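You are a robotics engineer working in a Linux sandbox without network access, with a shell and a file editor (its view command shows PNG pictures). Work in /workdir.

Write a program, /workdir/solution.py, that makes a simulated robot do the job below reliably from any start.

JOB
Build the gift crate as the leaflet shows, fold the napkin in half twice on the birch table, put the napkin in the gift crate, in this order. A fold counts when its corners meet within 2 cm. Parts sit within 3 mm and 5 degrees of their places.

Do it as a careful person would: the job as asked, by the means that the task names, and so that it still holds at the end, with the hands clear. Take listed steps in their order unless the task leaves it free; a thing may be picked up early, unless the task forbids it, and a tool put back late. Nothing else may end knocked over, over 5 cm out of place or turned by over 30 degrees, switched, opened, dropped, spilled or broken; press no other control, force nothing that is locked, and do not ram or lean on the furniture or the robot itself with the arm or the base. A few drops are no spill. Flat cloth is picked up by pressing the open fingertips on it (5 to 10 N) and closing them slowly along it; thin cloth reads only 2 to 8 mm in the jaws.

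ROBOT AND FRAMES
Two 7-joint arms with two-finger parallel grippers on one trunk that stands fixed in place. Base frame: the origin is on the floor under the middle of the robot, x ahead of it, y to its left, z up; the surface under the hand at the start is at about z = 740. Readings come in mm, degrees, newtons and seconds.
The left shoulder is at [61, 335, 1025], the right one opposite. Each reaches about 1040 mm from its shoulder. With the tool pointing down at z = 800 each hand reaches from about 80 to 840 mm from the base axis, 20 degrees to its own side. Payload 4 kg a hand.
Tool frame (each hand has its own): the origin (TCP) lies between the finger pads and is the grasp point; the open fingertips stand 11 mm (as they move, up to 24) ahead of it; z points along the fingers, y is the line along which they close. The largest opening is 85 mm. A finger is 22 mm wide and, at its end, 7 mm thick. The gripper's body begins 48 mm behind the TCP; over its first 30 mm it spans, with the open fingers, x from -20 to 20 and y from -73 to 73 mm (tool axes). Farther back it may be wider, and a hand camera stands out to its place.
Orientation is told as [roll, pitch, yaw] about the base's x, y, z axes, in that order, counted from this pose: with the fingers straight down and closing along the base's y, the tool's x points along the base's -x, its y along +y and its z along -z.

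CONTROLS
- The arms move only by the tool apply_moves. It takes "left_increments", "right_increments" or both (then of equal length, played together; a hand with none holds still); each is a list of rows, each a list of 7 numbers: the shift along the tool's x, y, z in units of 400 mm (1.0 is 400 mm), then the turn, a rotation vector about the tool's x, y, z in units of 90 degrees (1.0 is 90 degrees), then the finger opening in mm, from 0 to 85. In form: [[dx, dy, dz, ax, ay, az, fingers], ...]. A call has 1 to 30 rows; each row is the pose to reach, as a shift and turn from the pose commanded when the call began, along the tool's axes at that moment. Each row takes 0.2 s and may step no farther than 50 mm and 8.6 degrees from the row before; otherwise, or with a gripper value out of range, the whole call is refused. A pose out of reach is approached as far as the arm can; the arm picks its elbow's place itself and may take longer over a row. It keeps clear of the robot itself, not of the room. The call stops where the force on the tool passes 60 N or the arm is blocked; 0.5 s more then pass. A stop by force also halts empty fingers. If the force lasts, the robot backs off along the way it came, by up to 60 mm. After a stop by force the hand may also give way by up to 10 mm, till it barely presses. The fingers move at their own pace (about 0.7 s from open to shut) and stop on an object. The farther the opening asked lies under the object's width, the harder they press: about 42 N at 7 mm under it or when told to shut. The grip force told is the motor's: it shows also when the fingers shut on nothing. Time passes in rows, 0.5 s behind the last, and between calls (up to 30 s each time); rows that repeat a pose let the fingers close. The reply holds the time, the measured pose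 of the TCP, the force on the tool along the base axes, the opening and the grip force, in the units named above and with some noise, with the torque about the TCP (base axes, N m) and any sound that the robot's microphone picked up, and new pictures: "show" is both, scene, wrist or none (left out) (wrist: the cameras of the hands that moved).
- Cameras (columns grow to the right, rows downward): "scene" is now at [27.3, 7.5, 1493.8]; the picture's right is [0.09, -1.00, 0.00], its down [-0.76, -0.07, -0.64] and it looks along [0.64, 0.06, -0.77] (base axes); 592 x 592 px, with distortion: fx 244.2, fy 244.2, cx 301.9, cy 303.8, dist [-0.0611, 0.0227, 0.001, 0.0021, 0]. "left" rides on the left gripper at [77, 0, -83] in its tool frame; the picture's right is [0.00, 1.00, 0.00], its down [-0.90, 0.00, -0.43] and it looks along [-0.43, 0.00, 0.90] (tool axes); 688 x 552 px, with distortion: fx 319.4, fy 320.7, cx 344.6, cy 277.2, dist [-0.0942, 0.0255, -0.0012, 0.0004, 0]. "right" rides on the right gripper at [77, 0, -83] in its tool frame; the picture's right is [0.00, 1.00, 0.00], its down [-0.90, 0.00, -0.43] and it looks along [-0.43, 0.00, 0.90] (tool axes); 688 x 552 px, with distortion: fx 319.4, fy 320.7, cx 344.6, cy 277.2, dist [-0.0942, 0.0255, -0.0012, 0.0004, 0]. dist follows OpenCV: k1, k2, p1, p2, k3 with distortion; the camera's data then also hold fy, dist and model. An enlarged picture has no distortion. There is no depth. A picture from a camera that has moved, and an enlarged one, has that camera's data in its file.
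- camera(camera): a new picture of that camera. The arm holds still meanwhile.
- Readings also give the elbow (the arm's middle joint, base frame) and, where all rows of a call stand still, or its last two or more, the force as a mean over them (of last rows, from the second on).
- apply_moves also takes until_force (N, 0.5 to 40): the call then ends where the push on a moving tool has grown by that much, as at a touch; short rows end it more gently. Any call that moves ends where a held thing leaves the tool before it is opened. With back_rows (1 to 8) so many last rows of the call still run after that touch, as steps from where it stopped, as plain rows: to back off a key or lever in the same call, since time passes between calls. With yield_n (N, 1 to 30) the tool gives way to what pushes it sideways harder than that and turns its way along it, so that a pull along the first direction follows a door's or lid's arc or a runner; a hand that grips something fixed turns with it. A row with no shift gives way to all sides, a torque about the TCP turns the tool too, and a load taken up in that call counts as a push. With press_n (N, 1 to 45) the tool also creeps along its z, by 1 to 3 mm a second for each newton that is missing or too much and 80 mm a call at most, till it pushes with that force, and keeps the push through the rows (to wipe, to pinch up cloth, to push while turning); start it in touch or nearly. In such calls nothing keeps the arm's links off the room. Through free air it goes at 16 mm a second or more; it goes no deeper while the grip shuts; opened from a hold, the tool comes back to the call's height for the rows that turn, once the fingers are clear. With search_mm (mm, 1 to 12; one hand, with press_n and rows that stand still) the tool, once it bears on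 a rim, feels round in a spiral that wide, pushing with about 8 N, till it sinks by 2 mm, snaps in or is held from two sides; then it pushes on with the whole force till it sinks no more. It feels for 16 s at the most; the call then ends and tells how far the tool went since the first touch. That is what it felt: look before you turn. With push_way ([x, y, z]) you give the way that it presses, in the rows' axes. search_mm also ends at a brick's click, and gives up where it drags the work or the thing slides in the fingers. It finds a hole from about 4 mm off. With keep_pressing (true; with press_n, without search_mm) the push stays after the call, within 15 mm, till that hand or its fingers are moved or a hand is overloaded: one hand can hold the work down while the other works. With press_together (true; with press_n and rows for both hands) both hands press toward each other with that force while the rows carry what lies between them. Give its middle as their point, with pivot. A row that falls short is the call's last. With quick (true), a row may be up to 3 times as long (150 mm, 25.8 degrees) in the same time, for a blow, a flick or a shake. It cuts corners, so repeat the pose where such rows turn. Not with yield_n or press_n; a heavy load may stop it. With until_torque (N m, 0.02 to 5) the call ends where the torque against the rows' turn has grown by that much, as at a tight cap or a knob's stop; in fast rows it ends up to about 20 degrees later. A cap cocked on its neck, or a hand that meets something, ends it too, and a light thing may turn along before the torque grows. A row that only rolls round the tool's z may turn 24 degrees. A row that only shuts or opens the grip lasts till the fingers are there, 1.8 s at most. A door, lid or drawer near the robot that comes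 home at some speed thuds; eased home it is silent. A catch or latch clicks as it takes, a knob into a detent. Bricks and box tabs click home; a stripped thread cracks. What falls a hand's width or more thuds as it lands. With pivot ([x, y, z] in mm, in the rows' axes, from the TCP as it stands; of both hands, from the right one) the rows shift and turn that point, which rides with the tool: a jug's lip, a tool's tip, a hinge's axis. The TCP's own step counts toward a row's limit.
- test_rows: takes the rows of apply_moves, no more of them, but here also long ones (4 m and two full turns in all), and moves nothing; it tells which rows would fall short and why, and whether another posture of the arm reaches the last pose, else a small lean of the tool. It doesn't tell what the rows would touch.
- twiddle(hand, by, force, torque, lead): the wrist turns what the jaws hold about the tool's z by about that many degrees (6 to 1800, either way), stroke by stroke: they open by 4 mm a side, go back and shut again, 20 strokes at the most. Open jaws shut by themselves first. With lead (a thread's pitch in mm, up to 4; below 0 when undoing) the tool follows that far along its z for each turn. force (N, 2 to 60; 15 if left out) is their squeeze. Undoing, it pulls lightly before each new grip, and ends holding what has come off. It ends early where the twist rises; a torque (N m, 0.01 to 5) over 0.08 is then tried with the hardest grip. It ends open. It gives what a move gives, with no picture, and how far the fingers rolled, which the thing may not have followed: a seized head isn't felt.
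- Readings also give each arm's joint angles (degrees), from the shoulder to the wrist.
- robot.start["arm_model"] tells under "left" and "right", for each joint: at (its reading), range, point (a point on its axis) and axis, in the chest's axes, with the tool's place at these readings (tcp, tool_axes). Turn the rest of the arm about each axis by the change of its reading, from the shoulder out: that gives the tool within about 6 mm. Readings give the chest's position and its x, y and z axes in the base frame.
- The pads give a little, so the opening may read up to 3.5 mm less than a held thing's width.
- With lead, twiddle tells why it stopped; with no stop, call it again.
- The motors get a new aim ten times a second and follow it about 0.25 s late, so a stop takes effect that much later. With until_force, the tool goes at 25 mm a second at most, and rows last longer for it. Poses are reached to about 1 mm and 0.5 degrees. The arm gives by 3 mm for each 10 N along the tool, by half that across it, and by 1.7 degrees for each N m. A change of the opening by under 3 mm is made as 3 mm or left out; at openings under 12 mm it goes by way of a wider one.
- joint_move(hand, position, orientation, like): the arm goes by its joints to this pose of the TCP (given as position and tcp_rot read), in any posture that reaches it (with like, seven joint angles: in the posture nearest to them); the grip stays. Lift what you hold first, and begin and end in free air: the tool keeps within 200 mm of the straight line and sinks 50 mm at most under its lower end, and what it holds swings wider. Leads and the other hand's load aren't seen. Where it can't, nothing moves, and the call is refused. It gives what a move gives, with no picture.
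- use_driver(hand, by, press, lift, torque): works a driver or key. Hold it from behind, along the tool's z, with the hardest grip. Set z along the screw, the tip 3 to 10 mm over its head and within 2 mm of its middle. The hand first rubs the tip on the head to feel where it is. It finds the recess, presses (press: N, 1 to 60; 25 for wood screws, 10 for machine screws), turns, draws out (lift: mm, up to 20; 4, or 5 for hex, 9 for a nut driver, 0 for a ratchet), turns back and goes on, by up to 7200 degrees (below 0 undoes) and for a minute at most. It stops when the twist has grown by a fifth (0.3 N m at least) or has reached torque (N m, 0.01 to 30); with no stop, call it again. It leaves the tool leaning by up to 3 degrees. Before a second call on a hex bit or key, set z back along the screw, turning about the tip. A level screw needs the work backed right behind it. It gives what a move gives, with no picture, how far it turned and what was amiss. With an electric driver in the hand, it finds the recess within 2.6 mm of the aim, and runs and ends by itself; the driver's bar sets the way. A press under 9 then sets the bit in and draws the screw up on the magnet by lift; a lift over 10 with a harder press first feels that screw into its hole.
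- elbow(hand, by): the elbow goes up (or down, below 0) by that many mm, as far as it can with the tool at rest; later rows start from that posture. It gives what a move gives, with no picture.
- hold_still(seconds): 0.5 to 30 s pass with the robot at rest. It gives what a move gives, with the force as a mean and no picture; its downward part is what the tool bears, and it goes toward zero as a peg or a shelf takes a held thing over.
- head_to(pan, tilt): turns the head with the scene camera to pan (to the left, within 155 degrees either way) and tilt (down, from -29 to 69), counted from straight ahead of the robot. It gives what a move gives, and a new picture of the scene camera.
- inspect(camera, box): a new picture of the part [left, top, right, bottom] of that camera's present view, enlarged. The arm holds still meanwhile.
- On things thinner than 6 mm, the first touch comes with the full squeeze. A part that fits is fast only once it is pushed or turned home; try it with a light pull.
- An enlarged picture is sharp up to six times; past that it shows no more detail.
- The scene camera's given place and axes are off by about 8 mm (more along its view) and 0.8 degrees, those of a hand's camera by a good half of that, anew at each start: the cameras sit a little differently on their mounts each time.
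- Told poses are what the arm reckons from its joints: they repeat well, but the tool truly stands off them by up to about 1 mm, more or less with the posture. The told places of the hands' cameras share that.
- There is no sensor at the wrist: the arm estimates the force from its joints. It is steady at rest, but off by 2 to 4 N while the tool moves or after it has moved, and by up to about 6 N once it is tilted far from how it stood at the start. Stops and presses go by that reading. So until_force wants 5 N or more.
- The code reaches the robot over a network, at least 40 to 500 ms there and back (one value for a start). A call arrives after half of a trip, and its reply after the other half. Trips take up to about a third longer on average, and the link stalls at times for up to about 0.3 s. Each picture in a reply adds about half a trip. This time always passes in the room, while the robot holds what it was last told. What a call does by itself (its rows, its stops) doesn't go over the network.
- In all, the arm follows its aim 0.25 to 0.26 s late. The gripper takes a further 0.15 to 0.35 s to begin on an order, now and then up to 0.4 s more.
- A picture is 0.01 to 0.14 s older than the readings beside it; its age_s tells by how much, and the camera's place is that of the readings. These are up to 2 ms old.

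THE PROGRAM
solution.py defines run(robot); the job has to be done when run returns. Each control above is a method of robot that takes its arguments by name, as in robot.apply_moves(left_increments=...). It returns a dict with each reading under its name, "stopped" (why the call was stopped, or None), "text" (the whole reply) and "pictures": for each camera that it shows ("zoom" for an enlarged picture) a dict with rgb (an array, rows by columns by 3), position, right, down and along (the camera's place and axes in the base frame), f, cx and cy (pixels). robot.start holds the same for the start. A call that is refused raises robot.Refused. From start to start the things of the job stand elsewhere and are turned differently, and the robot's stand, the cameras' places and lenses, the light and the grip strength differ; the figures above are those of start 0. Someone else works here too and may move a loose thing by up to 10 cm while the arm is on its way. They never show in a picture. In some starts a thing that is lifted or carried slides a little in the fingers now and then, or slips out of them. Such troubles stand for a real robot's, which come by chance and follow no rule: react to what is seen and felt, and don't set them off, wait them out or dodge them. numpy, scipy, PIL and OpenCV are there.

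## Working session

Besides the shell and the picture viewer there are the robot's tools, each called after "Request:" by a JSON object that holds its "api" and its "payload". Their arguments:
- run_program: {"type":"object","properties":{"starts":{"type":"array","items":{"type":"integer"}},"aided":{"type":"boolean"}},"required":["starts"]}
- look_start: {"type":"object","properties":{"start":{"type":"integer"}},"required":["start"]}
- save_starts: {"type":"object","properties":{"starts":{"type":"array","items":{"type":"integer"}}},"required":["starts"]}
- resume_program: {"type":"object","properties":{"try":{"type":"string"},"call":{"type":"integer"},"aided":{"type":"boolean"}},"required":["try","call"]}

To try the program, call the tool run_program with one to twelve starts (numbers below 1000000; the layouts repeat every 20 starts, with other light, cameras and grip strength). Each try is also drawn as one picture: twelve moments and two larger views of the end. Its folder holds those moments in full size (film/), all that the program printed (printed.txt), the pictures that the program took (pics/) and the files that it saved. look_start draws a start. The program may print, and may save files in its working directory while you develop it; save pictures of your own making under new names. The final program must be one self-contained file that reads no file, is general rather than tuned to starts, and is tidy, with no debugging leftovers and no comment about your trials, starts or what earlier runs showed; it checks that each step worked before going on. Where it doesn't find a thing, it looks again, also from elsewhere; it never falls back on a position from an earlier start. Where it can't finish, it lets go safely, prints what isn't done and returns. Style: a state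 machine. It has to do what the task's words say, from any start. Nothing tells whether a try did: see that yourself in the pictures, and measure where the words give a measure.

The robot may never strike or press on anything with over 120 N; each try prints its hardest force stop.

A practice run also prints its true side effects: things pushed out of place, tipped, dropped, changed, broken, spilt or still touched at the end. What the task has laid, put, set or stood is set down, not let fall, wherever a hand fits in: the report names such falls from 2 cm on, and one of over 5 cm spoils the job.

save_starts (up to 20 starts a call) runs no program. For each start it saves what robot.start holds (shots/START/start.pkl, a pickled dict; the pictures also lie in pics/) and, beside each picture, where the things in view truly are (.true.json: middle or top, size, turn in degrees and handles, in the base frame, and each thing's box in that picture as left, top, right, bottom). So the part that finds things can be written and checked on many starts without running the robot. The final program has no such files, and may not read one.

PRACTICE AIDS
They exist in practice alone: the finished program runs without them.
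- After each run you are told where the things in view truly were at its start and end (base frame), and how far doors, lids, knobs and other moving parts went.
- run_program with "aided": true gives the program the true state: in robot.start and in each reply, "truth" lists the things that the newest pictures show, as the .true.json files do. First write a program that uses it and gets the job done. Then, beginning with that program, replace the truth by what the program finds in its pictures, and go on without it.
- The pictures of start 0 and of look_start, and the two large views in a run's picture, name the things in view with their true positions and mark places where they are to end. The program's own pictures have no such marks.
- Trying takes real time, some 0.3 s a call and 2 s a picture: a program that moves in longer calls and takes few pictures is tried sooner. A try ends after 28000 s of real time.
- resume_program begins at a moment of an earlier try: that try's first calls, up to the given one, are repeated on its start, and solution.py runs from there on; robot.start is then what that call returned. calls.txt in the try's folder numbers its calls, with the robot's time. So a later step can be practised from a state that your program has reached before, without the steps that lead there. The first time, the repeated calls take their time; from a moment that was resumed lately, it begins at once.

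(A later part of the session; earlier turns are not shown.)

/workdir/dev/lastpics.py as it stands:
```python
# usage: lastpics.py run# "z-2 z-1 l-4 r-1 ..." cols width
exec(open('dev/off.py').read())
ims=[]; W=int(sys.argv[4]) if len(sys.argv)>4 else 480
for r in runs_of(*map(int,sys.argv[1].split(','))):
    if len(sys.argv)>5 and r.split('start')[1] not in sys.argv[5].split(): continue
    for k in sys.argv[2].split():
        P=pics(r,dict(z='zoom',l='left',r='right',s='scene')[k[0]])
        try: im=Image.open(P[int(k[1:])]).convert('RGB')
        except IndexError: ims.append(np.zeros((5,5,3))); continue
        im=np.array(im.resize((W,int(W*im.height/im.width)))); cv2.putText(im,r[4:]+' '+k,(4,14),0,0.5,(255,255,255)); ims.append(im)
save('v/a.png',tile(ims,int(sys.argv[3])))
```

Request:
{"api": "run_program", "payload": {"starts": [160,161,162,143,166,167,169,170,171,172,174,176], "aided": true}}

```text
start 160: the program ran to its end; ended at 305 s after 143 calls; force stops 0; side effects: none; picture: runs/107_start160/film.png
truly, at the start (base frame, mm): gift crate middle [453.0, -53.0, 770.0], turned -102.0 degrees; purple slat middle [298.0, -368.0, 752.0], turned -90.0 degrees; purple slat middle [334.0, -370.0, 752.0], turned -90.0 degrees; orange slat middle [511.0, -368.0, 752.0], turned -90.0 degrees; orange slat middle [547.0, -370.0, 752.0], turned -90.0 degrees; purple slat middle [369.0, -372.0, 752.0], turned -90.0 degrees; purple slat middle [405.0, -368.0, 752.0], turned -90.0 degrees; orange slat middle [582.0, -372.0, 752.0], turned -90.0 degrees; orange slat middle [780.0, -375.0, 744.0], turned -71.0 degrees; purple slat middle [440.0, -370.0, 752.0], turned -90.0 degrees; purple slat middle [476.0, -372.0, 752.0],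 turned -90.0 degrees; napkin middle [671.0, 378.0, 759.0], its own corners [[612.0, 483.0, 745.0], [576.0, 305.0, 756.0], [726.0, 270.0, 745.0], [768.0, 447.0, 745.0]], 30% lying open; birch table top [548.0, 50.0, 740.0], turned -90.0 degrees; gift crate top [453.0, -53.0, 751.0], turned -102.0 degrees; slat board middle [458.0, -370.0, 744.0], turned -90.0 degrees; crate leaflet middle [725.0, 7.0, 873.0], turned -91.0 degrees
truly, at the end (base frame, mm): gift crate middle [453.0, -53.0, 770.0], turned -102.0 degrees; purple slat middle [298.0, -368.0, 752.0], turned -90.0 degrees; purple slat middle [334.0, -370.0, 752.0], turned -90.0 degrees; orange slat middle [511.0, -368.0, 752.0], turned -90.0 degrees; orange slat middle [547.0, -370.0, 752.0], turned -90.0 degrees; purple slat middle [369.0, -372.0, 752.0], turned -90.0 degrees; purple slat middle [405.0, -368.0, 752.0], turned -90.0 degrees; orange slat middle [582.0, -372.0, 752.0], turned -90.0 degrees; orange slat middle [780.0, -375.0, 744.0], turned -71.0 degrees; purple slat middle [440.0, -370.0, 752.0], turned -90.0 degrees; purple slat middle [476.0, -372.0, 752.0], turned -90.0 degrees; napkin middle [447.0, -58.0, 756.0], its own corners [[539.0, 1.0, 753.0], [539.0, -1.0, 766.0], [536.0, -2.0, 761.0], [535.0, -2.0, 752.0]], 24% lying open; birch table top [548.0, 50.0, 740.0], turned -90.0 degrees; gift crate top [453.0, -53.0, 751.0], turned -102.0 degrees; crate leaflet middle [725.0, 7.0, 873.0], turned -91.0 degrees; slat board middle [458.0, -370.0, 744.0], turned -90.0 degrees

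start 161: the program ran to its end; ended at 287 s after 138 calls; force stops 0; side effects: none; picture: runs/107_start161/film.png
truly, at the start (base frame, mm): gift crate middle [400.0, -20.0, 770.0], turned -73.0 degrees; purple slat middle [218.0, -189.0, 744.0], turned -89.0 degrees; purple slat middle [284.0, -320.0, 752.0], turned -90.0 degrees; orange slat middle [461.0, -318.0, 752.0], turned -90.0 degrees; orange slat middle [497.0, -320.0, 752.0], turned -90.0 degrees; purple slat middle [319.0, -322.0, 752.0], turned -90.0 degrees; purple slat middle [355.0, -318.0, 752.0], turned -90.0 degrees; orange slat middle [636.0, -317.0, 744.0], turned -90.0 degrees; orange slat middle [568.0, -318.0, 752.0], turned -90.0 degrees; purple slat middle [390.0, -320.0, 752.0], turned -90.0 degrees; purple slat middle [426.0, -322.0, 752.0], turned -90.0 degrees; napkin middle [614.0, 462.0, 759.0], its own corners [[556.0, 567.0, 745.0], [519.0, 389.0, 756.0], [669.0, 353.0, 745.0], [712.0, 530.0, 745.0]], 30% lying open; birch table top [498.0, 100.0, 740.0], turned -90.0 degrees; gift crate top [400.0, -20.0, 751.0], turned -73.0 degrees; slat board middle [408.0, -320.0, 744.0], turned -90.0 degrees; crate leaflet middle [669.0, 36.0, 873.0], turned -91.0 degrees
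truly, at the end (base frame, mm): gift crate middle [400.0, -20.0, 770.0], turned -73.0 degrees; purple slat middle [218.0, -189.0, 744.0], turned -89.0 degrees; purple slat middle [284.0, -320.0, 752.0], turned -90.0 degrees; orange slat middle [461.0, -318.0, 752.0], turned -90.0 degrees; orange slat middle [497.0, -320.0, 752.0], turned -90.0 degrees; purple slat middle [319.0, -322.0, 752.0], turned -90.0 degrees; purple slat middle [355.0, -318.0, 752.0], turned -90.0 degrees; orange slat middle [636.0, -317.0, 744.0], turned -90.0 degrees; orange slat middle [568.0, -318.0, 752.0], turned -90.0 degrees; purple slat middle [390.0, -320.0, 752.0], turned -90.0 degrees; purple slat middle [426.0, -322.0, 752.0], turned -90.0 degrees; napkin middle [403.0, -26.0, 757.0], its own corners [[463.0, 62.0, 752.0], [475.0, 65.0, 759.0], [466.0, 54.0, 767.0], [448.0, 59.0, 752.0]], 25% lying open; birch table top [498.0, 100.0, 740.0], turned -90.0 degrees; gift crate top [400.0, -20.0, 751.0], turned -73.0 degrees; crate leaflet middle [669.0, 36.0, 873.0], turned -91.0 degrees; slat board middle [408.0, -320.0, 744.0], turned -90.0 degrees

start 162: the program ran to its end; ended at 275 s after 136 calls; force stops 0; side effects: none; picture: runs/107_start162/film.png
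truly, at the start (base frame, mm): gift crate middle [412.0, -24.0, 770.0], turned -102.0 degrees; purple slat middle [248.0, -318.0, 752.0], turned -90.0 degrees; purple slat middle [284.0, -320.0, 752.0], turned -90.0 degrees; orange slat middle [461.0, -318.0, 752.0], turned -90.0 degrees; orange slat middle [673.0, -325.0, 744.0], turned 87.0 degrees; purple slat middle [319.0, -322.0, 752.0], turned -90.0 degrees; purple slat middle [355.0, -318.0, 752.0], turned -90.0 degrees; orange slat middle [532.0, -322.0, 752.0], turned -90.0 degrees; orange slat middle [568.0, -318.0, 752.0], turned -90.0 degrees; purple slat middle [390.0, -320.0, 752.0], turned -90.0 degrees; purple slat middle [426.0, -322.0, 752.0], turned -90.0 degrees; napkin middle [661.0, 436.0, 759.0], its own corners [[597.0, 538.0, 745.0], [570.0, 358.0, 756.0], [722.0, 331.0, 745.0], [754.0, 509.0, 745.0]], 30% lying open; birch table top [498.0, 100.0, 740.0], turned -90.0 degrees; gift crate top [412.0, -24.0, 751.0], turned -102.0 degrees; crate leaflet middle [676.0, 55.0, 873.0], turned -90.0 degrees; slat board middle [408.0, -320.0, 744.0], turned -90.0 degrees
truly, at the end (base frame, mm): gift crate middle [412.0, -24.0, 770.0], turned -102.0 degrees; purple slat middle [248.0, -318.0, 752.0], turned -90.0 degrees; purple slat middle [284.0, -320.0, 752.0], turned -90.0 degrees; orange slat middle [461.0, -318.0, 752.0], turned -90.0 degrees; orange slat middle [673.0, -325.0, 744.0], turned 87.0 degrees; purple slat middle [319.0, -322.0, 752.0], turned -90.0 degrees; purple slat middle [355.0, -318.0, 752.0], turned -90.0 degrees; orange slat middle [532.0, -322.0, 752.0], turned -90.0 degrees; orange slat middle [568.0, -318.0, 752.0], turned -90.0 degrees; purple slat middle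 [390.0, -320.0, 752.0], turned -90.0 degrees; purple slat middle [426.0, -322.0, 752.0], turned -90.0 degrees; napkin middle [413.0, -33.0, 757.0], its own corners [[506.0, 20.0, 753.0], [517.0, 18.0, 754.0], [504.0, 10.0, 768.0], [495.0, 22.0, 752.0]], 26% lying open; birch table top [498.0, 100.0, 740.0], turned -90.0 degrees; gift crate top [412.0, -24.0, 751.0], turned -102.0 degrees; crate leaflet middle [676.0, 55.0, 873.0], turned -90.0 degrees; slat board middle [408.0, -320.0, 744.0], turned -90.0 degrees

start 143: the program ran to its end; ended at 282 s after 150 calls; force stops 0; side effects: none; picture: runs/107_start143/film.png
truly, at the start (base frame, mm): gift crate middle [391.0, -134.0, 770.0], turned -84.0 degrees; purple slat middle [248.0, -418.0, 752.0], turned -90.0 degrees; purple slat middle [284.0, -420.0, 752.0], turned -90.0 degrees; orange slat middle [461.0, -418.0, 752.0], turned -90.0 degrees; orange slat middle [497.0, -420.0, 752.0], turned -90.0 degrees; purple slat middle [319.0, -422.0, 752.0], turned -90.0 degrees; purple slat middle [355.0, -418.0, 752.0], turned -90.0 degrees; orange slat middle [532.0, -422.0, 752.0], turned -90.0 degrees; orange slat middle [685.0, -449.0, 744.0], turned -71.0 degrees; purple slat middle [390.0, -420.0, 752.0], turned -90.0 degrees; purple slat middle [426.0, -422.0, 752.0], turned -90.0 degrees; napkin middle [671.0, 365.0, 759.0], its own corners [[601.0, 463.0, 745.0], [585.0, 281.0, 756.0], [739.0, 264.0, 745.0], [760.0, 444.0, 745.0]], 30% lying open; birch table top [498.0, 0.0, 740.0], turned -90.0 degrees; gift crate top [391.0, -134.0, 751.0], turned -84.0 degrees; crate leaflet middle [649.0, -48.0, 873.0], turned -90.0 degrees; slat board middle [408.0, -420.0, 744.0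], turned -90.0 degrees
truly, at the end (base frame, mm): gift crate middle [391.0, -134.0, 770.0], turned -84.0 degrees; purple slat middle [248.0, -418.0, 752.0], turned -90.0 degrees; purple slat middle [284.0, -420.0, 752.0], turned -90.0 degrees; orange slat middle [461.0, -418.0, 752.0], turned -90.0 degrees; orange slat middle [497.0, -420.0, 752.0], turned -90.0 degrees; purple slat middle [319.0, -422.0, 752.0], turned -90.0 degrees; purple slat middle [355.0, -418.0, 752.0], turned -90.0 degrees; orange slat middle [532.0, -422.0, 752.0], turned -90.0 degrees; orange slat middle [685.0, -449.0, 744.0], turned -71.0 degrees; purple slat middle [390.0, -420.0, 752.0], turned -90.0 degrees; purple slat middle [426.0, -422.0, 752.0], turned -90.0 degrees; napkin middle [417.0, -96.0, 762.0], its own corners [[534.0, -68.0, 741.0], [397.0, 40.0, 753.0], [407.0, -9.0, 745.0], [479.0, -56.0, 752.0]], 31% lying open; birch table top [498.0, 0.0, 740.0], turned -90.0 degrees; gift crate top [391.0, -134.0, 751.0], turned -84.0 degrees; crate leaflet middle [649.0, -48.0, 873.0], turned -90.0 degrees; slat board middle [408.0, -420.0, 744.0], turned -90.0 degrees

start 166: the program ran to its end; ended at 296 s after 142 calls; force stops 0; side effects: none; picture: runs/107_start166/film.png
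truly, at the start (base frame, mm): gift crate middle [388.0, -170.0, 770.0], turned -110.0 degrees; purple slat middle [224.0, -502.0, 744.0], turned 88.0 degrees; purple slat middle [284.0, -470.0, 752.0], turned -90.0 degrees; orange slat middle [461.0, -468.0, 752.0], turned -90.0 degrees; orange slat middle [497.0, -470.0, 752.0], turned -90.0 degrees; purple slat middle [319.0, -472.0, 752.0], turned -90.0 degrees; purple slat middle [355.0, -468.0, 752.0], turned -90.0 degrees; orange slat middle [532.0, -472.0, 752.0], turned -90.0 degrees; orange slat middle [700.0, -472.0, 744.0], turned 117.0 degrees; purple slat middle [390.0, -470.0, 752.0], turned -90.0 degrees; purple slat middle [426.0, -472.0, 752.0], turned -90.0 degrees; napkin middle [656.0, 243.0, 759.0], its own corners [[577.0, 334.0, 745.0], [578.0, 152.0, 756.0], [732.0, 149.0, 745.0], [737.0, 330.0, 745.0]], 30% lying open; birch table top [498.0, -50.0, 740.0], turned -90.0 degrees; gift crate top [388.0, -170.0, 751.0], turned -110.0 degrees; slat board middle [408.0, -470.0, 744.0], turned -90.0 degrees; crate leaflet middle [677.0, -93.0, 873.0], turned -89.0 degrees
truly, at the end (base frame, mm): gift crate middle [388.0, -170.0, 770.0], turned -110.0 degrees; purple slat middle [224.0, -502.0, 744.0], turned 88.0 degrees; purple slat middle [284.0, -470.0, 752.0], turned -90.0 degrees; orange slat middle [461.0, -468.0, 752.0], turned -90.0 degrees; orange slat middle [497.0, -470.0, 752.0], turned -90.0 degrees; purple slat middle [319.0, -472.0, 752.0], turned -90.0 degrees; purple slat middle [355.0, -468.0, 752.0], turned -90.0 degrees; orange slat middle [532.0, -472.0, 752.0], turned -90.0 degrees; orange slat middle [700.0, -472.0, 744.0], turned 117.0 degrees; purple slat middle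 [390.0, -470.0, 752.0], turned -90.0 degrees; purple slat middle [426.0, -472.0, 752.0], turned -90.0 degrees; napkin middle [388.0, -177.0, 758.0], its own corners [[490.0, -143.0, 752.0], [497.0, -142.0, 764.0], [464.0, -147.0, 777.0], [473.0, -150.0, 751.0]], 23% lying open; birch table top [498.0, -50.0, 740.0], turned -90.0 degrees; gift crate top [388.0, -170.0, 751.0], turned -110.0 degrees; crate leaflet middle [677.0, -93.0, 873.0], turned -89.0 degrees; slat board middle [408.0, -470.0, 744.0], turned -90.0 degrees

start 167: the program ran to its end; ended at 304 s after 138 calls; force stops 0; side effects: none; picture: runs/107_start167/film.png
truly, at the start (base frame, mm): gift crate middle [413.0, -169.0, 770.0], turned -100.0 degrees; purple slat middle [248.0, -468.0, 752.0], turned -90.0 degrees; purple slat middle [284.0, -470.0, 752.0], turned -90.0 degrees; orange slat middle [461.0, -468.0, 752.0], turned -90.0 degrees; orange slat middle [497.0, -470.0, 752.0], turned -90.0 degrees; purple slat middle [324.0, -441.0, 752.0], turned 91.0 degrees; purple slat middle [355.0, -468.0, 752.0], turned -90.0 degrees; orange slat middle [698.0, -494.0, 744.0], turned 104.0 degrees; orange slat middle [541.0, -529.0, 752.0], turned 93.0 degrees; purple slat middle [390.0, -470.0, 752.0], turned -90.0 degrees; purple slat middle [426.0, -472.0, 752.0], turned -90.0 degrees; napkin middle [675.0, 279.0, 759.0], its own corners [[599.0, 372.0, 745.0], [594.0, 191.0, 756.0], [748.0, 182.0, 745.0], [759.0, 363.0, 745.0]], 30% lying open; birch table top [498.0, -50.0, 740.0], turned -90.0 degrees; gift crate top [413.0, -169.0, 751.0], turned -100.0 degrees; crate leaflet middle [667.0, -96.0, 873.0], turned -91.0 degrees; slat board middle [408.0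, -470.0, 744.0], turned -90.0 degrees
truly, at the end (base frame, mm): gift crate middle [413.0, -169.0, 770.0], turned -100.0 degrees; purple slat middle [248.0, -468.0, 752.0], turned -90.0 degrees; purple slat middle [284.0, -470.0, 752.0], turned -90.0 degrees; orange slat middle [461.0, -468.0, 752.0], turned -90.0 degrees; orange slat middle [497.0, -470.0, 752.0], turned -90.0 degrees; purple slat middle [324.0, -441.0, 752.0], turned 91.0 degrees; purple slat middle [355.0, -468.0, 752.0], turned -90.0 degrees; orange slat middle [698.0, -494.0, 744.0], turned 104.0 degrees; orange slat middle [541.0, -529.0, 752.0], turned 93.0 degrees; purple slat middle [390.0, -470.0, 752.0], turned -90.0 degrees; purple slat middle [426.0, -472.0, 752.0], turned -90.0 degrees; napkin middle [414.0, -174.0, 756.0], its own corners [[519.0, -131.0, 752.0], [516.0, -131.0, 754.0], [507.0, -143.0, 768.0], [507.0, -126.0, 751.0]], 25% lying open; birch table top [498.0, -50.0, 740.0], turned -90.0 degrees; gift crate top [413.0, -169.0, 751.0], turned -100.0 degrees; crate leaflet middle [667.0, -96.0, 873.0], turned -91.0 degrees; slat board middle [408.0, -470.0, 744.0], turned -90.0 degrees

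start 169: the program ran to its end; ended at 311 s after 138 calls; force stops 0; side effects: none; picture: runs/107_start169/film.png
truly, at the start (base frame, mm): gift crate middle [464.0, -178.0, 770.0], turned -96.0 degrees; purple slat middle [292.0, -474.0, 752.0], turned -88.0 degrees; purple slat middle [327.0, -475.0, 752.0], turned -88.0 degrees; orange slat middle [505.0, -467.0, 752.0], turned -88.0 degrees; orange slat middle [540.0, -468.0, 752.0], turned -88.0 degrees; purple slat middle [363.0, -476.0, 752.0], turned -88.0 degrees; purple slat middle [398.0, -470.0, 752.0], turned -88.0 degrees; orange slat middle [576.0, -469.0, 752.0], turned -88.0 degrees; orange slat middle [743.0, -466.0, 744.0], turned -65.0 degrees; purple slat middle [434.0, -471.0, 752.0], turned -88.0 degrees; purple slat middle [469.0, -472.0, 752.0], turned -88.0 degrees; napkin middle [674.0, 353.0, 759.0], its own corners [[627.0, 463.0, 745.0], [572.0, 290.0, 756.0], [717.0, 239.0, 745.0], [778.0, 410.0, 745.0]], 30% lying open; birch table top [548.0, -50.0, 740.0], turned -90.0 degrees; gift crate top [464.0, -178.0, 751.0], turned -96.0 degrees; slat board middle [451.0, -471.0, 744.0], turned -88.0 degrees; crate leaflet middle [718.0, -94.0, 873.0], turned -90.0 degrees
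truly, at the end (base frame, mm): gift crate middle [464.0, -178.0, 770.0], turned -96.0 degrees; purple slat middle [292.0, -474.0, 752.0], turned -88.0 degrees; purple slat middle [327.0, -475.0, 752.0], turned -88.0 degrees; orange slat middle [505.0, -467.0, 752.0], turned -88.0 degrees; orange slat middle [540.0, -468.0, 752.0], turned -88.0 degrees; purple slat middle [363.0, -476.0, 752.0], turned -88.0 degrees; purple slat middle [398.0, -470.0, 752.0], turned -88.0 degrees; orange slat middle [576.0, -469.0, 752.0], turned -88.0 degrees; orange slat middle [743.0, -466.0, 744.0], turned -65.0 degrees; purple slat middle [434.0, -471.0, 752.0], turned -88.0 degrees; purple slat middle [469.0, -472.0, 752.0], turned -88.0 degrees; napkin middle [459.0, -190.0, 758.0], its own corners [[551.0, -132.0, 752.0], [545.0, -126.0, 764.0], [529.0, -122.0, 768.0], [527.0, -129.0, 752.0]], 23% lying open; birch table top [548.0, -50.0, 740.0], turned -90.0 degrees; gift crate top [464.0, -178.0, 751.0], turned -96.0 degrees; crate leaflet middle [718.0, -94.0, 873.0], turned -90.0 degrees; slat board middle [451.0, -471.0, 744.0], turned -88.0 degrees

start 170: the program ran to its end; ended at 338 s after 145 calls; force stops 0; side effects: none; picture: runs/107_start170/film.png
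truly, at the start (base frame, mm): gift crate middle [420.0, -177.0, 770.0], turned -98.0 degrees; purple slat middle [248.0, -468.0, 752.0], turned -90.0 degrees; purple slat middle [284.0, -470.0, 752.0], turned -90.0 degrees; orange slat middle [461.0, -468.0, 752.0], turned -90.0 degrees; orange slat middle [497.0, -470.0, 752.0], turned -90.0 degrees; purple slat middle [319.0, -472.0, 752.0], turned -90.0 degrees; purple slat middle [355.0, -468.0, 752.0], turned -90.0 degrees; orange slat middle [532.0, -472.0, 752.0], turned -90.0 degrees; orange slat middle [664.0, -395.0, 749.0], turned -158.0 degrees; purple slat middle [390.0, -470.0, 752.0], turned -90.0 degrees; purple slat middle [426.0, -472.0, 752.0], turned -90.0 degrees; napkin middle [659.0, 278.0, 759.0], its own corners [[610.0, 387.0, 745.0], [558.0, 213.0, 756.0], [705.0, 165.0, 745.0], [762.0, 337.0, 745.0]], 30% lying open; birch table top [498.0, -50.0, 740.0], turned -90.0 degrees; gift crate top [420.0, -177.0, 751.0], turned -98.0 degrees; slat board middle [408.0, -470.0, 744.0], turned -90.0 degrees; crate leaflet middle [675.0, -98.0, 873.0], turned -89.0 degrees
truly, at the end (base frame, mm): gift crate middle [420.0, -177.0, 770.0], turned -98.0 degrees; purple slat middle [248.0, -468.0, 752.0], turned -90.0 degrees; purple slat middle [284.0, -470.0, 752.0], turned -90.0 degrees; orange slat middle [461.0, -468.0, 752.0], turned -90.0 degrees; orange slat middle [497.0, -470.0, 752.0], turned -90.0 degrees; purple slat middle [319.0, -472.0, 752.0], turned -90.0 degrees; purple slat middle [355.0, -468.0, 752.0], turned -90.0 degrees; orange slat middle [532.0, -472.0, 752.0], turned -90.0 degrees; orange slat middle [664.0, -395.0, 749.0], turned -158.0 degrees; purple slat middle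 [390.0, -470.0, 752.0], turned -90.0 degrees; purple slat middle [426.0, -472.0, 752.0], turned -90.0 degrees; napkin middle [417.0, -201.0, 760.0], its own corners [[510.0, -149.0, 752.0], [518.0, -149.0, 761.0], [504.0, -157.0, 767.0], [473.0, -126.0, 752.0]], 23% lying open; birch table top [498.0, -50.0, 740.0], turned -90.0 degrees; gift crate top [420.0, -177.0, 751.0], turned -98.0 degrees; crate leaflet middle [675.0, -98.0, 873.0], turned -89.0 degrees; slat board middle [408.0, -470.0, 744.0], turned -90.0 degrees

start 171: the program ran to its end; ended at 299 s after 132 calls; force stops 0; side effects: none; picture: runs/107_start171/film.png
truly, at the start (base frame, mm): gift crate middle [453.0, -188.0, 770.0], turned -94.0 degrees; purple slat middle [293.0, -409.0, 752.0], turned -93.0 degrees; purple slat middle [334.0, -470.0, 752.0], turned -90.0 degrees; orange slat middle [511.0, -468.0, 752.0], turned -90.0 degrees; orange slat middle [547.0, -470.0, 752.0], turned -90.0 degrees; purple slat middle [365.0, -517.0, 752.0], turned 89.0 degrees; purple slat middle [405.0, -468.0, 752.0], turned -90.0 degrees; orange slat middle [582.0, -472.0, 752.0], turned -90.0 degrees; orange slat middle [708.0, -471.0, 744.0], turned 117.0 degrees; purple slat middle [440.0, -470.0, 752.0], turned -90.0 degrees; purple slat middle [476.0, -472.0, 752.0], turned -90.0 degrees; napkin middle [658.0, 317.0, 759.0], its own corners [[584.0, 412.0, 745.0], [576.0, 230.0, 756.0], [730.0, 219.0, 745.0], [743.0, 400.0, 745.0]], 30% lying open; birch table top [548.0, -50.0, 740.0], turned -90.0 degrees; gift crate top [453.0, -188.0, 751.0], turned -94.0 degrees; slat board middle [458.0, -470.0, 744.0], turned -90.0 degrees; crate leaflet middle [698.0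, -108.0, 873.0], turned -89.0 degrees
truly, at the end (base frame, mm): gift crate middle [453.0, -188.0, 770.0], turned -94.0 degrees; purple slat middle [293.0, -409.0, 752.0], turned -93.0 degrees; purple slat middle [334.0, -470.0, 752.0], turned -90.0 degrees; orange slat middle [511.0, -468.0, 752.0], turned -90.0 degrees; orange slat middle [547.0, -470.0, 752.0], turned -90.0 degrees; purple slat middle [365.0, -517.0, 752.0], turned 89.0 degrees; purple slat middle [405.0, -468.0, 752.0], turned -90.0 degrees; orange slat middle [582.0, -472.0, 752.0], turned -90.0 degrees; orange slat middle [708.0, -471.0, 744.0], turned 117.0 degrees; purple slat middle [440.0, -470.0, 752.0], turned -90.0 degrees; purple slat middle [476.0, -472.0, 752.0], turned -90.0 degrees; napkin middle [455.0, -205.0, 757.0], its own corners [[542.0, -140.0, 753.0], [548.0, -142.0, 754.0], [540.0, -156.0, 768.0], [529.0, -141.0, 752.0]], 24% lying open; birch table top [548.0, -50.0, 740.0], turned -90.0 degrees; gift crate top [453.0, -188.0, 751.0], turned -94.0 degrees; crate leaflet middle [698.0, -108.0, 873.0], turned -89.0 degrees; slat board middle [458.0, -470.0, 744.0], turned -90.0 degrees

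start 172: the program ran to its end; ended at 305 s after 144 calls; force stops 0; side effects: none; picture: runs/107_start172/film.png
truly, at the start (base frame, mm): gift crate middle [473.0, -202.0, 770.0], turned -87.0 degrees; purple slat middle [287.0, -407.0, 752.0], turned -96.0 degrees; purple slat middle [334.0, -470.0, 752.0], turned -90.0 degrees; orange slat middle [762.0, -470.0, 744.0], turned 105.0 degrees; orange slat middle [547.0, -470.0, 752.0], turned -90.0 degrees; purple slat middle [369.0, -472.0, 752.0], turned -90.0 degrees; purple slat middle [405.0, -468.0, 752.0], turned -90.0 degrees; orange slat middle [582.0, -472.0, 752.0], turned -90.0 degrees; orange slat middle [618.0, -468.0, 752.0], turned -90.0 degrees; purple slat middle [440.0, -470.0, 752.0], turned -90.0 degrees; purple slat middle [476.0, -472.0, 752.0], turned -90.0 degrees; napkin middle [662.0, 291.0, 759.0], its own corners [[573.0, 372.0, 745.0], [594.0, 192.0, 756.0], [748.0, 205.0, 745.0], [733.0, 386.0, 745.0]], 30% lying open; birch table top [548.0, -50.0, 740.0], turned -90.0 degrees; gift crate top [473.0, -202.0, 751.0], turned -87.0 degrees; slat board middle [458.0, -470.0, 744.0], turned -90.0 degrees; crate leaflet middle [723.0, -96.0, 873.0], turned -92.0 degrees
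truly, at the end (base frame, mm): gift crate middle [473.0, -202.0, 770.0], turned -87.0 degrees; purple slat middle [287.0, -407.0, 752.0], turned -96.0 degrees; purple slat middle [334.0, -470.0, 752.0], turned -90.0 degrees; orange slat middle [762.0, -470.0, 744.0], turned 105.0 degrees; orange slat middle [547.0, -470.0, 752.0], turned -90.0 degrees; purple slat middle [369.0, -472.0, 752.0], turned -90.0 degrees; purple slat middle [405.0, -468.0, 752.0], turned -90.0 degrees; orange slat middle [582.0, -472.0, 752.0], turned -90.0 degrees; orange slat middle [618.0, -468.0, 752.0], turned -90.0 degrees; purple slat middle [440.0, -470.0, 752.0], turned -90.0 degrees; purple slat middle [476.0, -472.0, 752.0], turned -90.0 degrees; napkin middle [471.0, -222.0, 760.0], its own corners [[550.0, -143.0, 752.0], [553.0, -149.0, 771.0], [510.0, -145.0, 771.0], [519.0, -195.0, 751.0]], 22% lying open; birch table top [548.0, -50.0, 740.0], turned -90.0 degrees; gift crate top [473.0, -202.0, 751.0], turned -87.0 degrees; crate leaflet middle [723.0, -96.0, 873.0], turned -92.0 degrees; slat board middle [458.0, -470.0, 744.0], turned -90.0 degrees

start 174: the program ran to its end; ended at 285 s after 141 calls; force stops 0; side effects: none; picture: runs/107_start174/film.png
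truly, at the start (base frame, mm): gift crate middle [502.0, -185.0, 770.0], turned -80.0 degrees; purple slat middle [348.0, -468.0, 752.0], turned -90.0 degrees; purple slat middle [384.0, -470.0, 752.0], turned -90.0 degrees; orange slat middle [561.0, -468.0, 752.0], turned -90.0 degrees; orange slat middle [597.0, -470.0, 752.0], turned -90.0 degrees; purple slat middle [419.0, -472.0, 752.0], turned -90.0 degrees; purple slat middle [455.0, -468.0, 752.0], turned -90.0 degrees; orange slat middle [733.0, -479.0, 744.0], turned -98.0 degrees; orange slat middle [668.0, -468.0, 752.0], turned -90.0 degrees; purple slat middle [490.0, -470.0, 752.0], turned -90.0 degrees; purple slat middle [526.0, -472.0, 752.0], turned -90.0 degrees; napkin middle [757.0, 267.0, 759.0], its own corners [[659.0, 336.0, 745.0], [704.0, 160.0, 756.0], [855.0, 194.0, 745.0], [815.0, 371.0, 745.0]], 30% lying open; birch table top [598.0, -50.0, 740.0], turned -90.0 degrees; gift crate top [502.0, -185.0, 751.0], turned -80.0 degrees; slat board middle [508.0, -470.0, 744.0], turned -90.0 degrees; crate leaflet middle [766.0, -105.0, 873.0], turned -91.0 degrees
truly, at the end (base frame, mm): gift crate middle [502.0, -185.0, 770.0], turned -80.0 degrees; purple slat middle [348.0, -468.0, 752.0], turned -90.0 degrees; purple slat middle [384.0, -470.0, 752.0], turned -90.0 degrees; orange slat middle [561.0, -468.0, 752.0], turned -90.0 degrees; orange slat middle [597.0, -470.0, 752.0], turned -90.0 degrees; purple slat middle [419.0, -472.0, 752.0], turned -90.0 degrees; purple slat middle [455.0, -468.0, 752.0], turned -90.0 degrees; orange slat middle [733.0, -479.0, 744.0], turned -98.0 degrees; orange slat middle [668.0, -468.0, 752.0], turned -90.0 degrees; purple slat middle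 [490.0, -470.0, 752.0], turned -90.0 degrees; purple slat middle [526.0, -472.0, 752.0], turned -90.0 degrees; napkin middle [507.0, -204.0, 759.0], its own corners [[564.0, -108.0, 752.0], [585.0, -124.0, 757.0], [566.0, -134.0, 765.0], [541.0, -110.0, 754.0]], 25% lying open; birch table top [598.0, -50.0, 740.0], turned -90.0 degrees; gift crate top [502.0, -185.0, 751.0], turned -80.0 degrees; crate leaflet middle [766.0, -105.0, 873.0], turned -91.0 degrees; slat board middle [508.0, -470.0, 744.0], turned -90.0 degrees

start 176: the program ran to its end; ended at 324 s after 141 calls; force stops 0; side effects: none; picture: runs/107_start176/film.png
truly, at the start (base frame, mm): gift crate middle [396.0, -196.0, 770.0], turned -86.0 degrees; purple slat middle [248.0, -468.0, 752.0], turned -90.0 degrees; purple slat middle [284.0, -470.0, 752.0], turned -90.0 degrees; orange slat middle [461.0, -468.0, 752.0], turned -90.0 degrees; orange slat middle [497.0, -470.0, 752.0], turned -90.0 degrees; purple slat middle [319.0, -472.0, 752.0], turned -90.0 degrees; purple slat middle [355.0, -468.0, 752.0], turned -90.0 degrees; orange slat middle [532.0, -472.0, 752.0], turned -90.0 degrees; orange slat middle [643.0, -469.0, 749.0], turned 128.0 degrees; purple slat middle [390.0, -470.0, 752.0], turned -90.0 degrees; purple slat middle [426.0, -472.0, 752.0], turned -90.0 degrees; napkin middle [638.0, 325.0, 759.0], its own corners [[566.0, 421.0, 745.0], [554.0, 240.0, 756.0], [708.0, 225.0, 745.0], [725.0, 406.0, 745.0]], 30% lying open; birch table top [498.0, -50.0, 740.0], turned -90.0 degrees; gift crate top [396.0, -196.0, 751.0], turned -86.0 degrees; crate leaflet middle [657.0, -97.0, 873.0], turned -94.0 degrees; slat board middle [408.0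, -470.0, 744.0], turned -90.0 degrees
truly, at the end (base frame, mm): gift crate middle [396.0, -196.0, 770.0], turned -86.0 degrees; purple slat middle [248.0, -468.0, 752.0], turned -90.0 degrees; purple slat middle [284.0, -470.0, 752.0], turned -90.0 degrees; orange slat middle [461.0, -468.0, 752.0], turned -90.0 degrees; orange slat middle [497.0, -470.0, 752.0], turned -90.0 degrees; purple slat middle [319.0, -472.0, 752.0], turned -90.0 degrees; purple slat middle [355.0, -468.0, 752.0], turned -90.0 degrees; orange slat middle [532.0, -472.0, 752.0], turned -90.0 degrees; orange slat middle [643.0, -469.0, 749.0], turned 128.0 degrees; purple slat middle [390.0, -470.0, 752.0], turned -90.0 degrees; purple slat middle [426.0, -472.0, 752.0], turned -90.0 degrees; napkin middle [392.0, -215.0, 757.0], its own corners [[468.0, -139.0, 752.0], [479.0, -142.0, 752.0], [466.0, -151.0, 762.0], [453.0, -137.0, 752.0]], 25% lying open; birch table top [498.0, -50.0, 740.0], turned -90.0 degrees; gift crate top [396.0, -196.0, 751.0], turned -86.0 degrees; crate leaflet middle [657.0, -97.0, 873.0], turned -94.0 degrees; slat board middle [408.0, -470.0, 744.0], turned -90.0 degrees
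```

```bash
cd /workdir; bash dev/s2 107 "VAR|HALF|plough|peak|over|QUARTER|down|IN|int|TROU" 105
```

```text
107_start143
VAR 3 {'near': 20,'inset': 42} {'inset': 43,'look': False}
HALF T[332,396|322,81|330,80|330,394] all=316 [2 2] [-8 1]
pl [9.6] T[330,393|326,107|334,110|330,392] all=286 None
peak 9.6 T[330,393|327,232,857|329,92|330,392] all=301
over 9.6 T[330,395|329,354,759|341,101,746|330,393] all=294
QUARTER T[330,395|331,367,763|342,101|330,393] all=294
pl [10.4] T[329,396|331,369,764|342,101|330,394] all=295 None
down 2.8 T[530,-71|400,37,762|407,-8,745|478,-60,752] all=170
IN T[534,-68|397,40,753|407,-9,745|479,-56,752] all=175 [ 391 -134 751] 6
107_start160
VAR 0 {'near': 20,'inset': 30} {'inset': 43,'look': False}
HALF T[379,462|373,145|379,146|378,459] all=317 [1 3] [-6 -1]
pl [4.1] T[377,460|375,171|386,169,749|378,459] all=291 None
peak 3.6 T[377,460|374,304,871|386,303,877|378,459] all=207
over 3.6 T[377,461|374,439,761|387,438,767|378,460] all=35
QUARTER T[377,461|374,460,754|384,461,746|378,460] all=14
pl [6.4] T[381,464|379,465,755|389,465,747|383,463] all=15 None
down 3.2 T[538,2,753|537,0,767|532,-1,766|534,-1,752] all=15
IN T[539,1,753|539,-1,766|536,-2,761|535,-2,752] all=15 [453 -53 751] -12
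107_start161
VAR 1 {'near': 45,'inset': 30} {'inset': 43,'look': False}
HALF T[328,500|320,182|326,178|325,497] all=322 [3 3] [-6 4]
pl [3.9] T[327,498|327,187,747|329,196|325,497] all=311 None
peak 3.6 T[327,498|329,324,874|330,333,867|325,497] all=218
over 3.6 T[327,499|329,459,764|331,468,758|325,497] all=46
QUARTER T[327,499|325,512,753|329,496,758|325,497] all=19
pl [4.5] T[327,499|325,513,753|333,497,758|326,497] all=20 None
down 3.6 T[463,62,752|475,65,759|465,51,769|448,59,752] all=29
IN T[463,62,752|475,65,759|466,54,767|448,59,752] all=29 [400 -20 751] 17
107_start162
VAR 2 {'near': 70,'inset': 30} {'inset': 43,'look': False}
HALF T[331,491|322,175|329,171|327,486] all=320 [4 5] [-7 4]
pl [4.1] T[331,487|334,167|343,166|328,483] all=321 None
peak 3.6 T[331,488|343,295,867|349,298,868|328,483] all=230
over 3.6 T[330,489|337,434,761|344,437,758|328,483] all=58
QUARTER T[330,488|327,506|333,495,756|328,483] all=23
pl [3.2] T[331,488|327,505|338,495,756|329,483] all=22 None
down 3.2 T[506,19,753|517,16,754|502,8,768|496,21,752] all=22
IN T[506,20,753|517,18,754|504,10,768|495,22,752] all=22 [412 -24 751] -12
107_start166
VAR 6 {'near': 45,'inset': 42} {'inset': 43,'look': False}
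HALF T[331,397|320,84|327,76|328,392] all=321 [3 5] [-7 8]
pl [3.3] T[329,392|332,104,753|344,98,755|327,388] all=295 None
peak 3.3 T[330,395|333,229,867|344,224,871|328,391] all=215
over 3.3 T[331,399|334,354,769|345,349,775|329,393] all=62
QUARTER T[331,399|335,411,754|338,379,766|329,393] all=34
pl [3.6] T[333,405|337,415,755|338,383,765|330,399] all=34 None
down 3.6 T[489,-143,752|496,-143,765|462,-148,778|473,-150,752] all=38
IN T[490,-143,752|497,-142,764|464,-147,777|473,-150,751] all=36 [ 388 -170 751] -20
107_start167
VAR 7 {'near': 70,'inset': 42} {'inset': 43,'look': False}
HALF T[326,396|318,79|323,71|325,388] all=325 [1 8] [-5 8]
pl [3] T[325,391|333,78|345,74|326,385] all=318 None
peak 3 T[325,391|339,198,857|349,198,853|326,385] all=225
over 3 T[325,393|333,327,766|342,328,754|326,385] all=71
QUARTER T[325,393|324,396|331,386,760|326,385] all=20
pl [3.4] T[326,394|325,396,747|338,390,758|328,386] all=20 None
down 3.4 T[519,-132,752|516,-132,754|507,-143,768|507,-126,751] all=24
IN T[519,-131,752|516,-131,754|507,-143,768|507,-126,751] all=24 [ 413 -169 751] -10
107_start169
VAR 9 {'near': 20,'inset': 30} {'inset': 56,'look': False}
HALF T[378,399|370,81|377,79|376,393] all=320 [2 6] [-7 2]
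pl [5] T[376,397|373,102|379,103|376,393] all=295 None
peak 4.3 T[376,397|374,238,871|381,238,869|376,393] all=205
over 4.3 T[376,397|374,372,762|381,373,760|376,393] all=32
QUARTER T[376,397|375,392,754|378,382,755|376,393] all=20
pl [4] T[381,400|379,394,754|380,387,757|381,396] all=20 None
down 4 T[551,-133,752|545,-126,764|529,-123,768|527,-130,752] all=29
IN T[551,-132,752|545,-126,764|529,-122,768|527,-129,752] all=29 [ 464 -178 751] -6
107_start170
VAR 10 {'near': 45,'inset': 30} {'inset': 56,'look': False}
HALF T[327,394|321,78|328,74|326,387] all=320 [1 7] [-7 4]
pl [4] T[327,394|330,83,745|331,94|326,387] all=311 None
peak 4 T[327,395|329,217,876|331,230,870|326,388] all=223
over 4 T[327,396|329,352,765|330,364,760|326,388] all=50
QUARTER T[327,396|325,403,753|331,382,757|326,388] all=22
pl [3.6] T[332,396|329,402,753|335,380,757|331,388] all=23 None
down 3.6 T[510,-151,752|517,-152,762|502,-159,768|473,-127,752] all=52
IN T[510,-149,752|518,-149,761|504,-157,767|473,-126,752] all=51 [ 420 -177 751] -8
107_start171
VAR 11 {'near': 70,'inset': 30} {'inset': 56,'look': False}
HALF T[379,395|369,77|377,76|376,389] all=319 [3 6] [-8 1]
pl [4.4] T[379,394|379,74|388,76|376,389] all=320 None
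peak 4.4 T[379,394|384,204,869|391,208,866|376,389] all=229
over 4.4 T[378,395|380,342,762|388,345,758|376,389] all=57
QUARTER T[378,395|374,408|381,395,758|376,389] all=20
pl [5.6] T[367,391|363,404,745|376,393,757|365,386] all=21 None
down 3.2 T[542,-141,753|548,-143,754|539,-157,768|529,-142,752] all=24
IN T[542,-140,753|548,-142,754|540,-156,768|529,-141,752] all=25 [ 453 -188 751] -4
107_start172
VAR 12 {'near': 20,'inset': 42} {'inset': 56,'look': False}
HALF T[380,396|371,78|377,75|377,389] all=321 [3 7] [-6 3]
pl [3] T[377,393|374,111|380,102|377,388] all=291 None
peak 3 T[377,393|376,234,859|383,229,846|377,389] all=197
over 3 T[377,393|375,358,761|383,351,749|377,389] all=43
QUARTER T[377,393|378,389,759|381,353,748|377,389] all=41
pl [4.2] T[381,394|380,385,759|384,353,747|382,390] all=41 None
down 4.2 T[549,-144,752|539,-142,767|510,-146,771|519,-195,751] all=59
IN T[550,-143,752|553,-149,771|510,-145,771|519,-195,751] all=61 [ 473 -202 751] 3
107_start174
VAR 14 {'near': 45,'inset': 42} {'inset': 56,'look': False}
HALF T[428,389|422,74|426,71|426,387] all=318 [2 2] [-4 3]
pl [6.6] T[427,387|438,86,755|436,94,745|426,386] all=301 None
peak 4.3 T[427,387|433,214,869|434,223,855|426,386] all=215
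over 4.3 T[427,388|430,338,772|433,344,758|426,386] all=58
QUARTER T[427,388|428,391,752|432,371,758|426,386] all=24
pl [3.5] T[426,389|427,392,752|434,369,757|425,387] all=27 None
down 3.5 T[564,-108,752|585,-124,758|565,-135,766|541,-110,754] all=46
IN T[564,-108,752|585,-124,757|566,-134,765|541,-110,754] all=46 [ 502 -185 751] 10
107_start176
VAR 16 {'near': 70,'inset': 42} {'inset': 56,'look': False}
HALF T[331,393|324,78|326,76|326,390] all=317 [5 3] [-2 2]
pl [3.6] T[330,388|346,75|350,77|327,387] all=313 None
peak 3.6 T[330,389|349,196,866|353,200,866|327,387] all=230
over 3.6 T[329,390|342,326,769|346,328,768|327,387] all=71
QUARTER T[329,390|332,406|334,390,753|327,387] all=20
pl [4.4] T[327,388|328,404|335,389,752|325,386] all=19 None
down 4.4 T[468,-140,752|479,-143,752|466,-152,762|453,-138,752] all=26
IN T[468,-139,752|479,-142,752|466,-151,762|453,-137,752] all=26 [ 396 -196 751] 4
```

```bash
cd /workdir; cat dev/off.py | head -60; rm -f v/a.png; python3 dev/lastpics.py 107 "l-2 l-1" 4 450 "160 162 171 176"
```

```text
import json,glob,os,pickle,sys,time
import numpy as np
from PIL import Image
def loadpic(png):
    d=json.load(open(png[:-4]+'.json')); d['rgb']=np.array(Image.open(png).convert('RGB')); return d
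def pics(run,kind='*'): return sorted(glob.glob(f'runs/{run}/pics/*_{kind}.png'))
def truth(s): return json.load(open(f'shots/{s%20}/pics/000_scene.true.json'))['things']
for f in sorted(glob.glob('src/*.py')): exec(compile(open(f).read(),f,'exec'))
np.set_printoptions(precision=2,suppress=True,linewidth=200)
def save(name,img):
    img=np.asarray(img)
    if img.dtype!=np.uint8: img=np.clip(img,0,255).astype(np.uint8)
    Image.fromarray(img).save(name)
def tile(ims,cols):
    h=max(i.shape[0] for i in ims); w=max(i.shape[1] for i in ims); rows=(len(ims)+cols-1)//cols
    W=np.zeros((rows*h,cols*w,3),np.uint8)
    for k,i in enumerate(ims):
        if i.ndim==2: i=np.dstack([i]*3)
        W[(k//cols)*h:(k//cols)*h+i.shape[0],(k%cols)*w:(k%cols)*w+i.shape[1]]=np.clip(i,0,255)
    return W
import re
def run_mount(run):
    for l in open(f'runs/{run}/log.txt'):
        if l.startswith('mount'): return np.array(re.findall(r'-?\d+\.?\d*',l[l.index('['):l.index(']')]),float)
def run_start(run): return int(run.split('start')[1])
def runs_of(*n): return [os.path.basename(d) for k in n for d in sorted(glob.glob(f'runs/{k:03d}_start*'))]
def tslat(t):
    c=np.array(t['centre'])+UP*4.8; return Slat(t['name'].split()[0],[c+heading(t['yaw'])*104*e for e in (-1,1)])
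def tcrate(s):
    c=[t for t in truth(s) if t['name']=='gift crate' and 'centre' in t][0]; return Crate(at_height(c['centre'],751),c['yaw']+90)
def tstand(s):
    l=[t for t in truth(s) if t['name']=='crate leaflet'][0]; a=l['yaw']+90
    return Stand(at_height(np.array(l['centre'])-heading(a)*93-heading(a+90)*210,740),a)
def tool_of(v):
    told=np.column_stack([v.picture[k] for k in ("right","down","along")])
    a=np.radians(25.5); C=np.array([[0,1,0],[-np.cos(a),0,-np.sin(a)],[-np.sin(a),0,np.cos(a)]]).T
    axes=told@C.T; return np.array(v.picture['position'])-axes@[77,0,-83],axes
def held_pics(run):
    m=run_mount(run); P=pics(run,'right'); cast=colour_cast(View(loadpic(P[2]),m),tstand(run_start(run))); out=[]
    for p in P:
        z=json.load(open(p[:-4]+'.json'))['position'][2]
        if 885<z<945:
            v=View(loadpic(p),m,cast); pos,ax=tool_of(v); v.name=p
            for c in ('purple','orange'):
                if paint(v,pos+np.array([[x,y,17] for x in (30,50,70) for y in (-5,5)])@ax.T,c).mean()>0.8: out.append((v,(pos,ax),c))
    return out
def logvec(run,key):
    for l in open(f'runs/{run}/log.txt'):
        if l.startswith(key): return np.array(re.findall(r'-?\d+\.?\d*',l[l.index('['):l.index(']')]),float)
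def lviews(run,kind='left'): 
    out=[]
    for p in pics(run,kind):
        v=View(loadpic(p),logvec(run,'mount L'),logvec(run,'cast')); v.name=p; out.append(v)
    return out
def up(img): return img[::-1,::-1]
```

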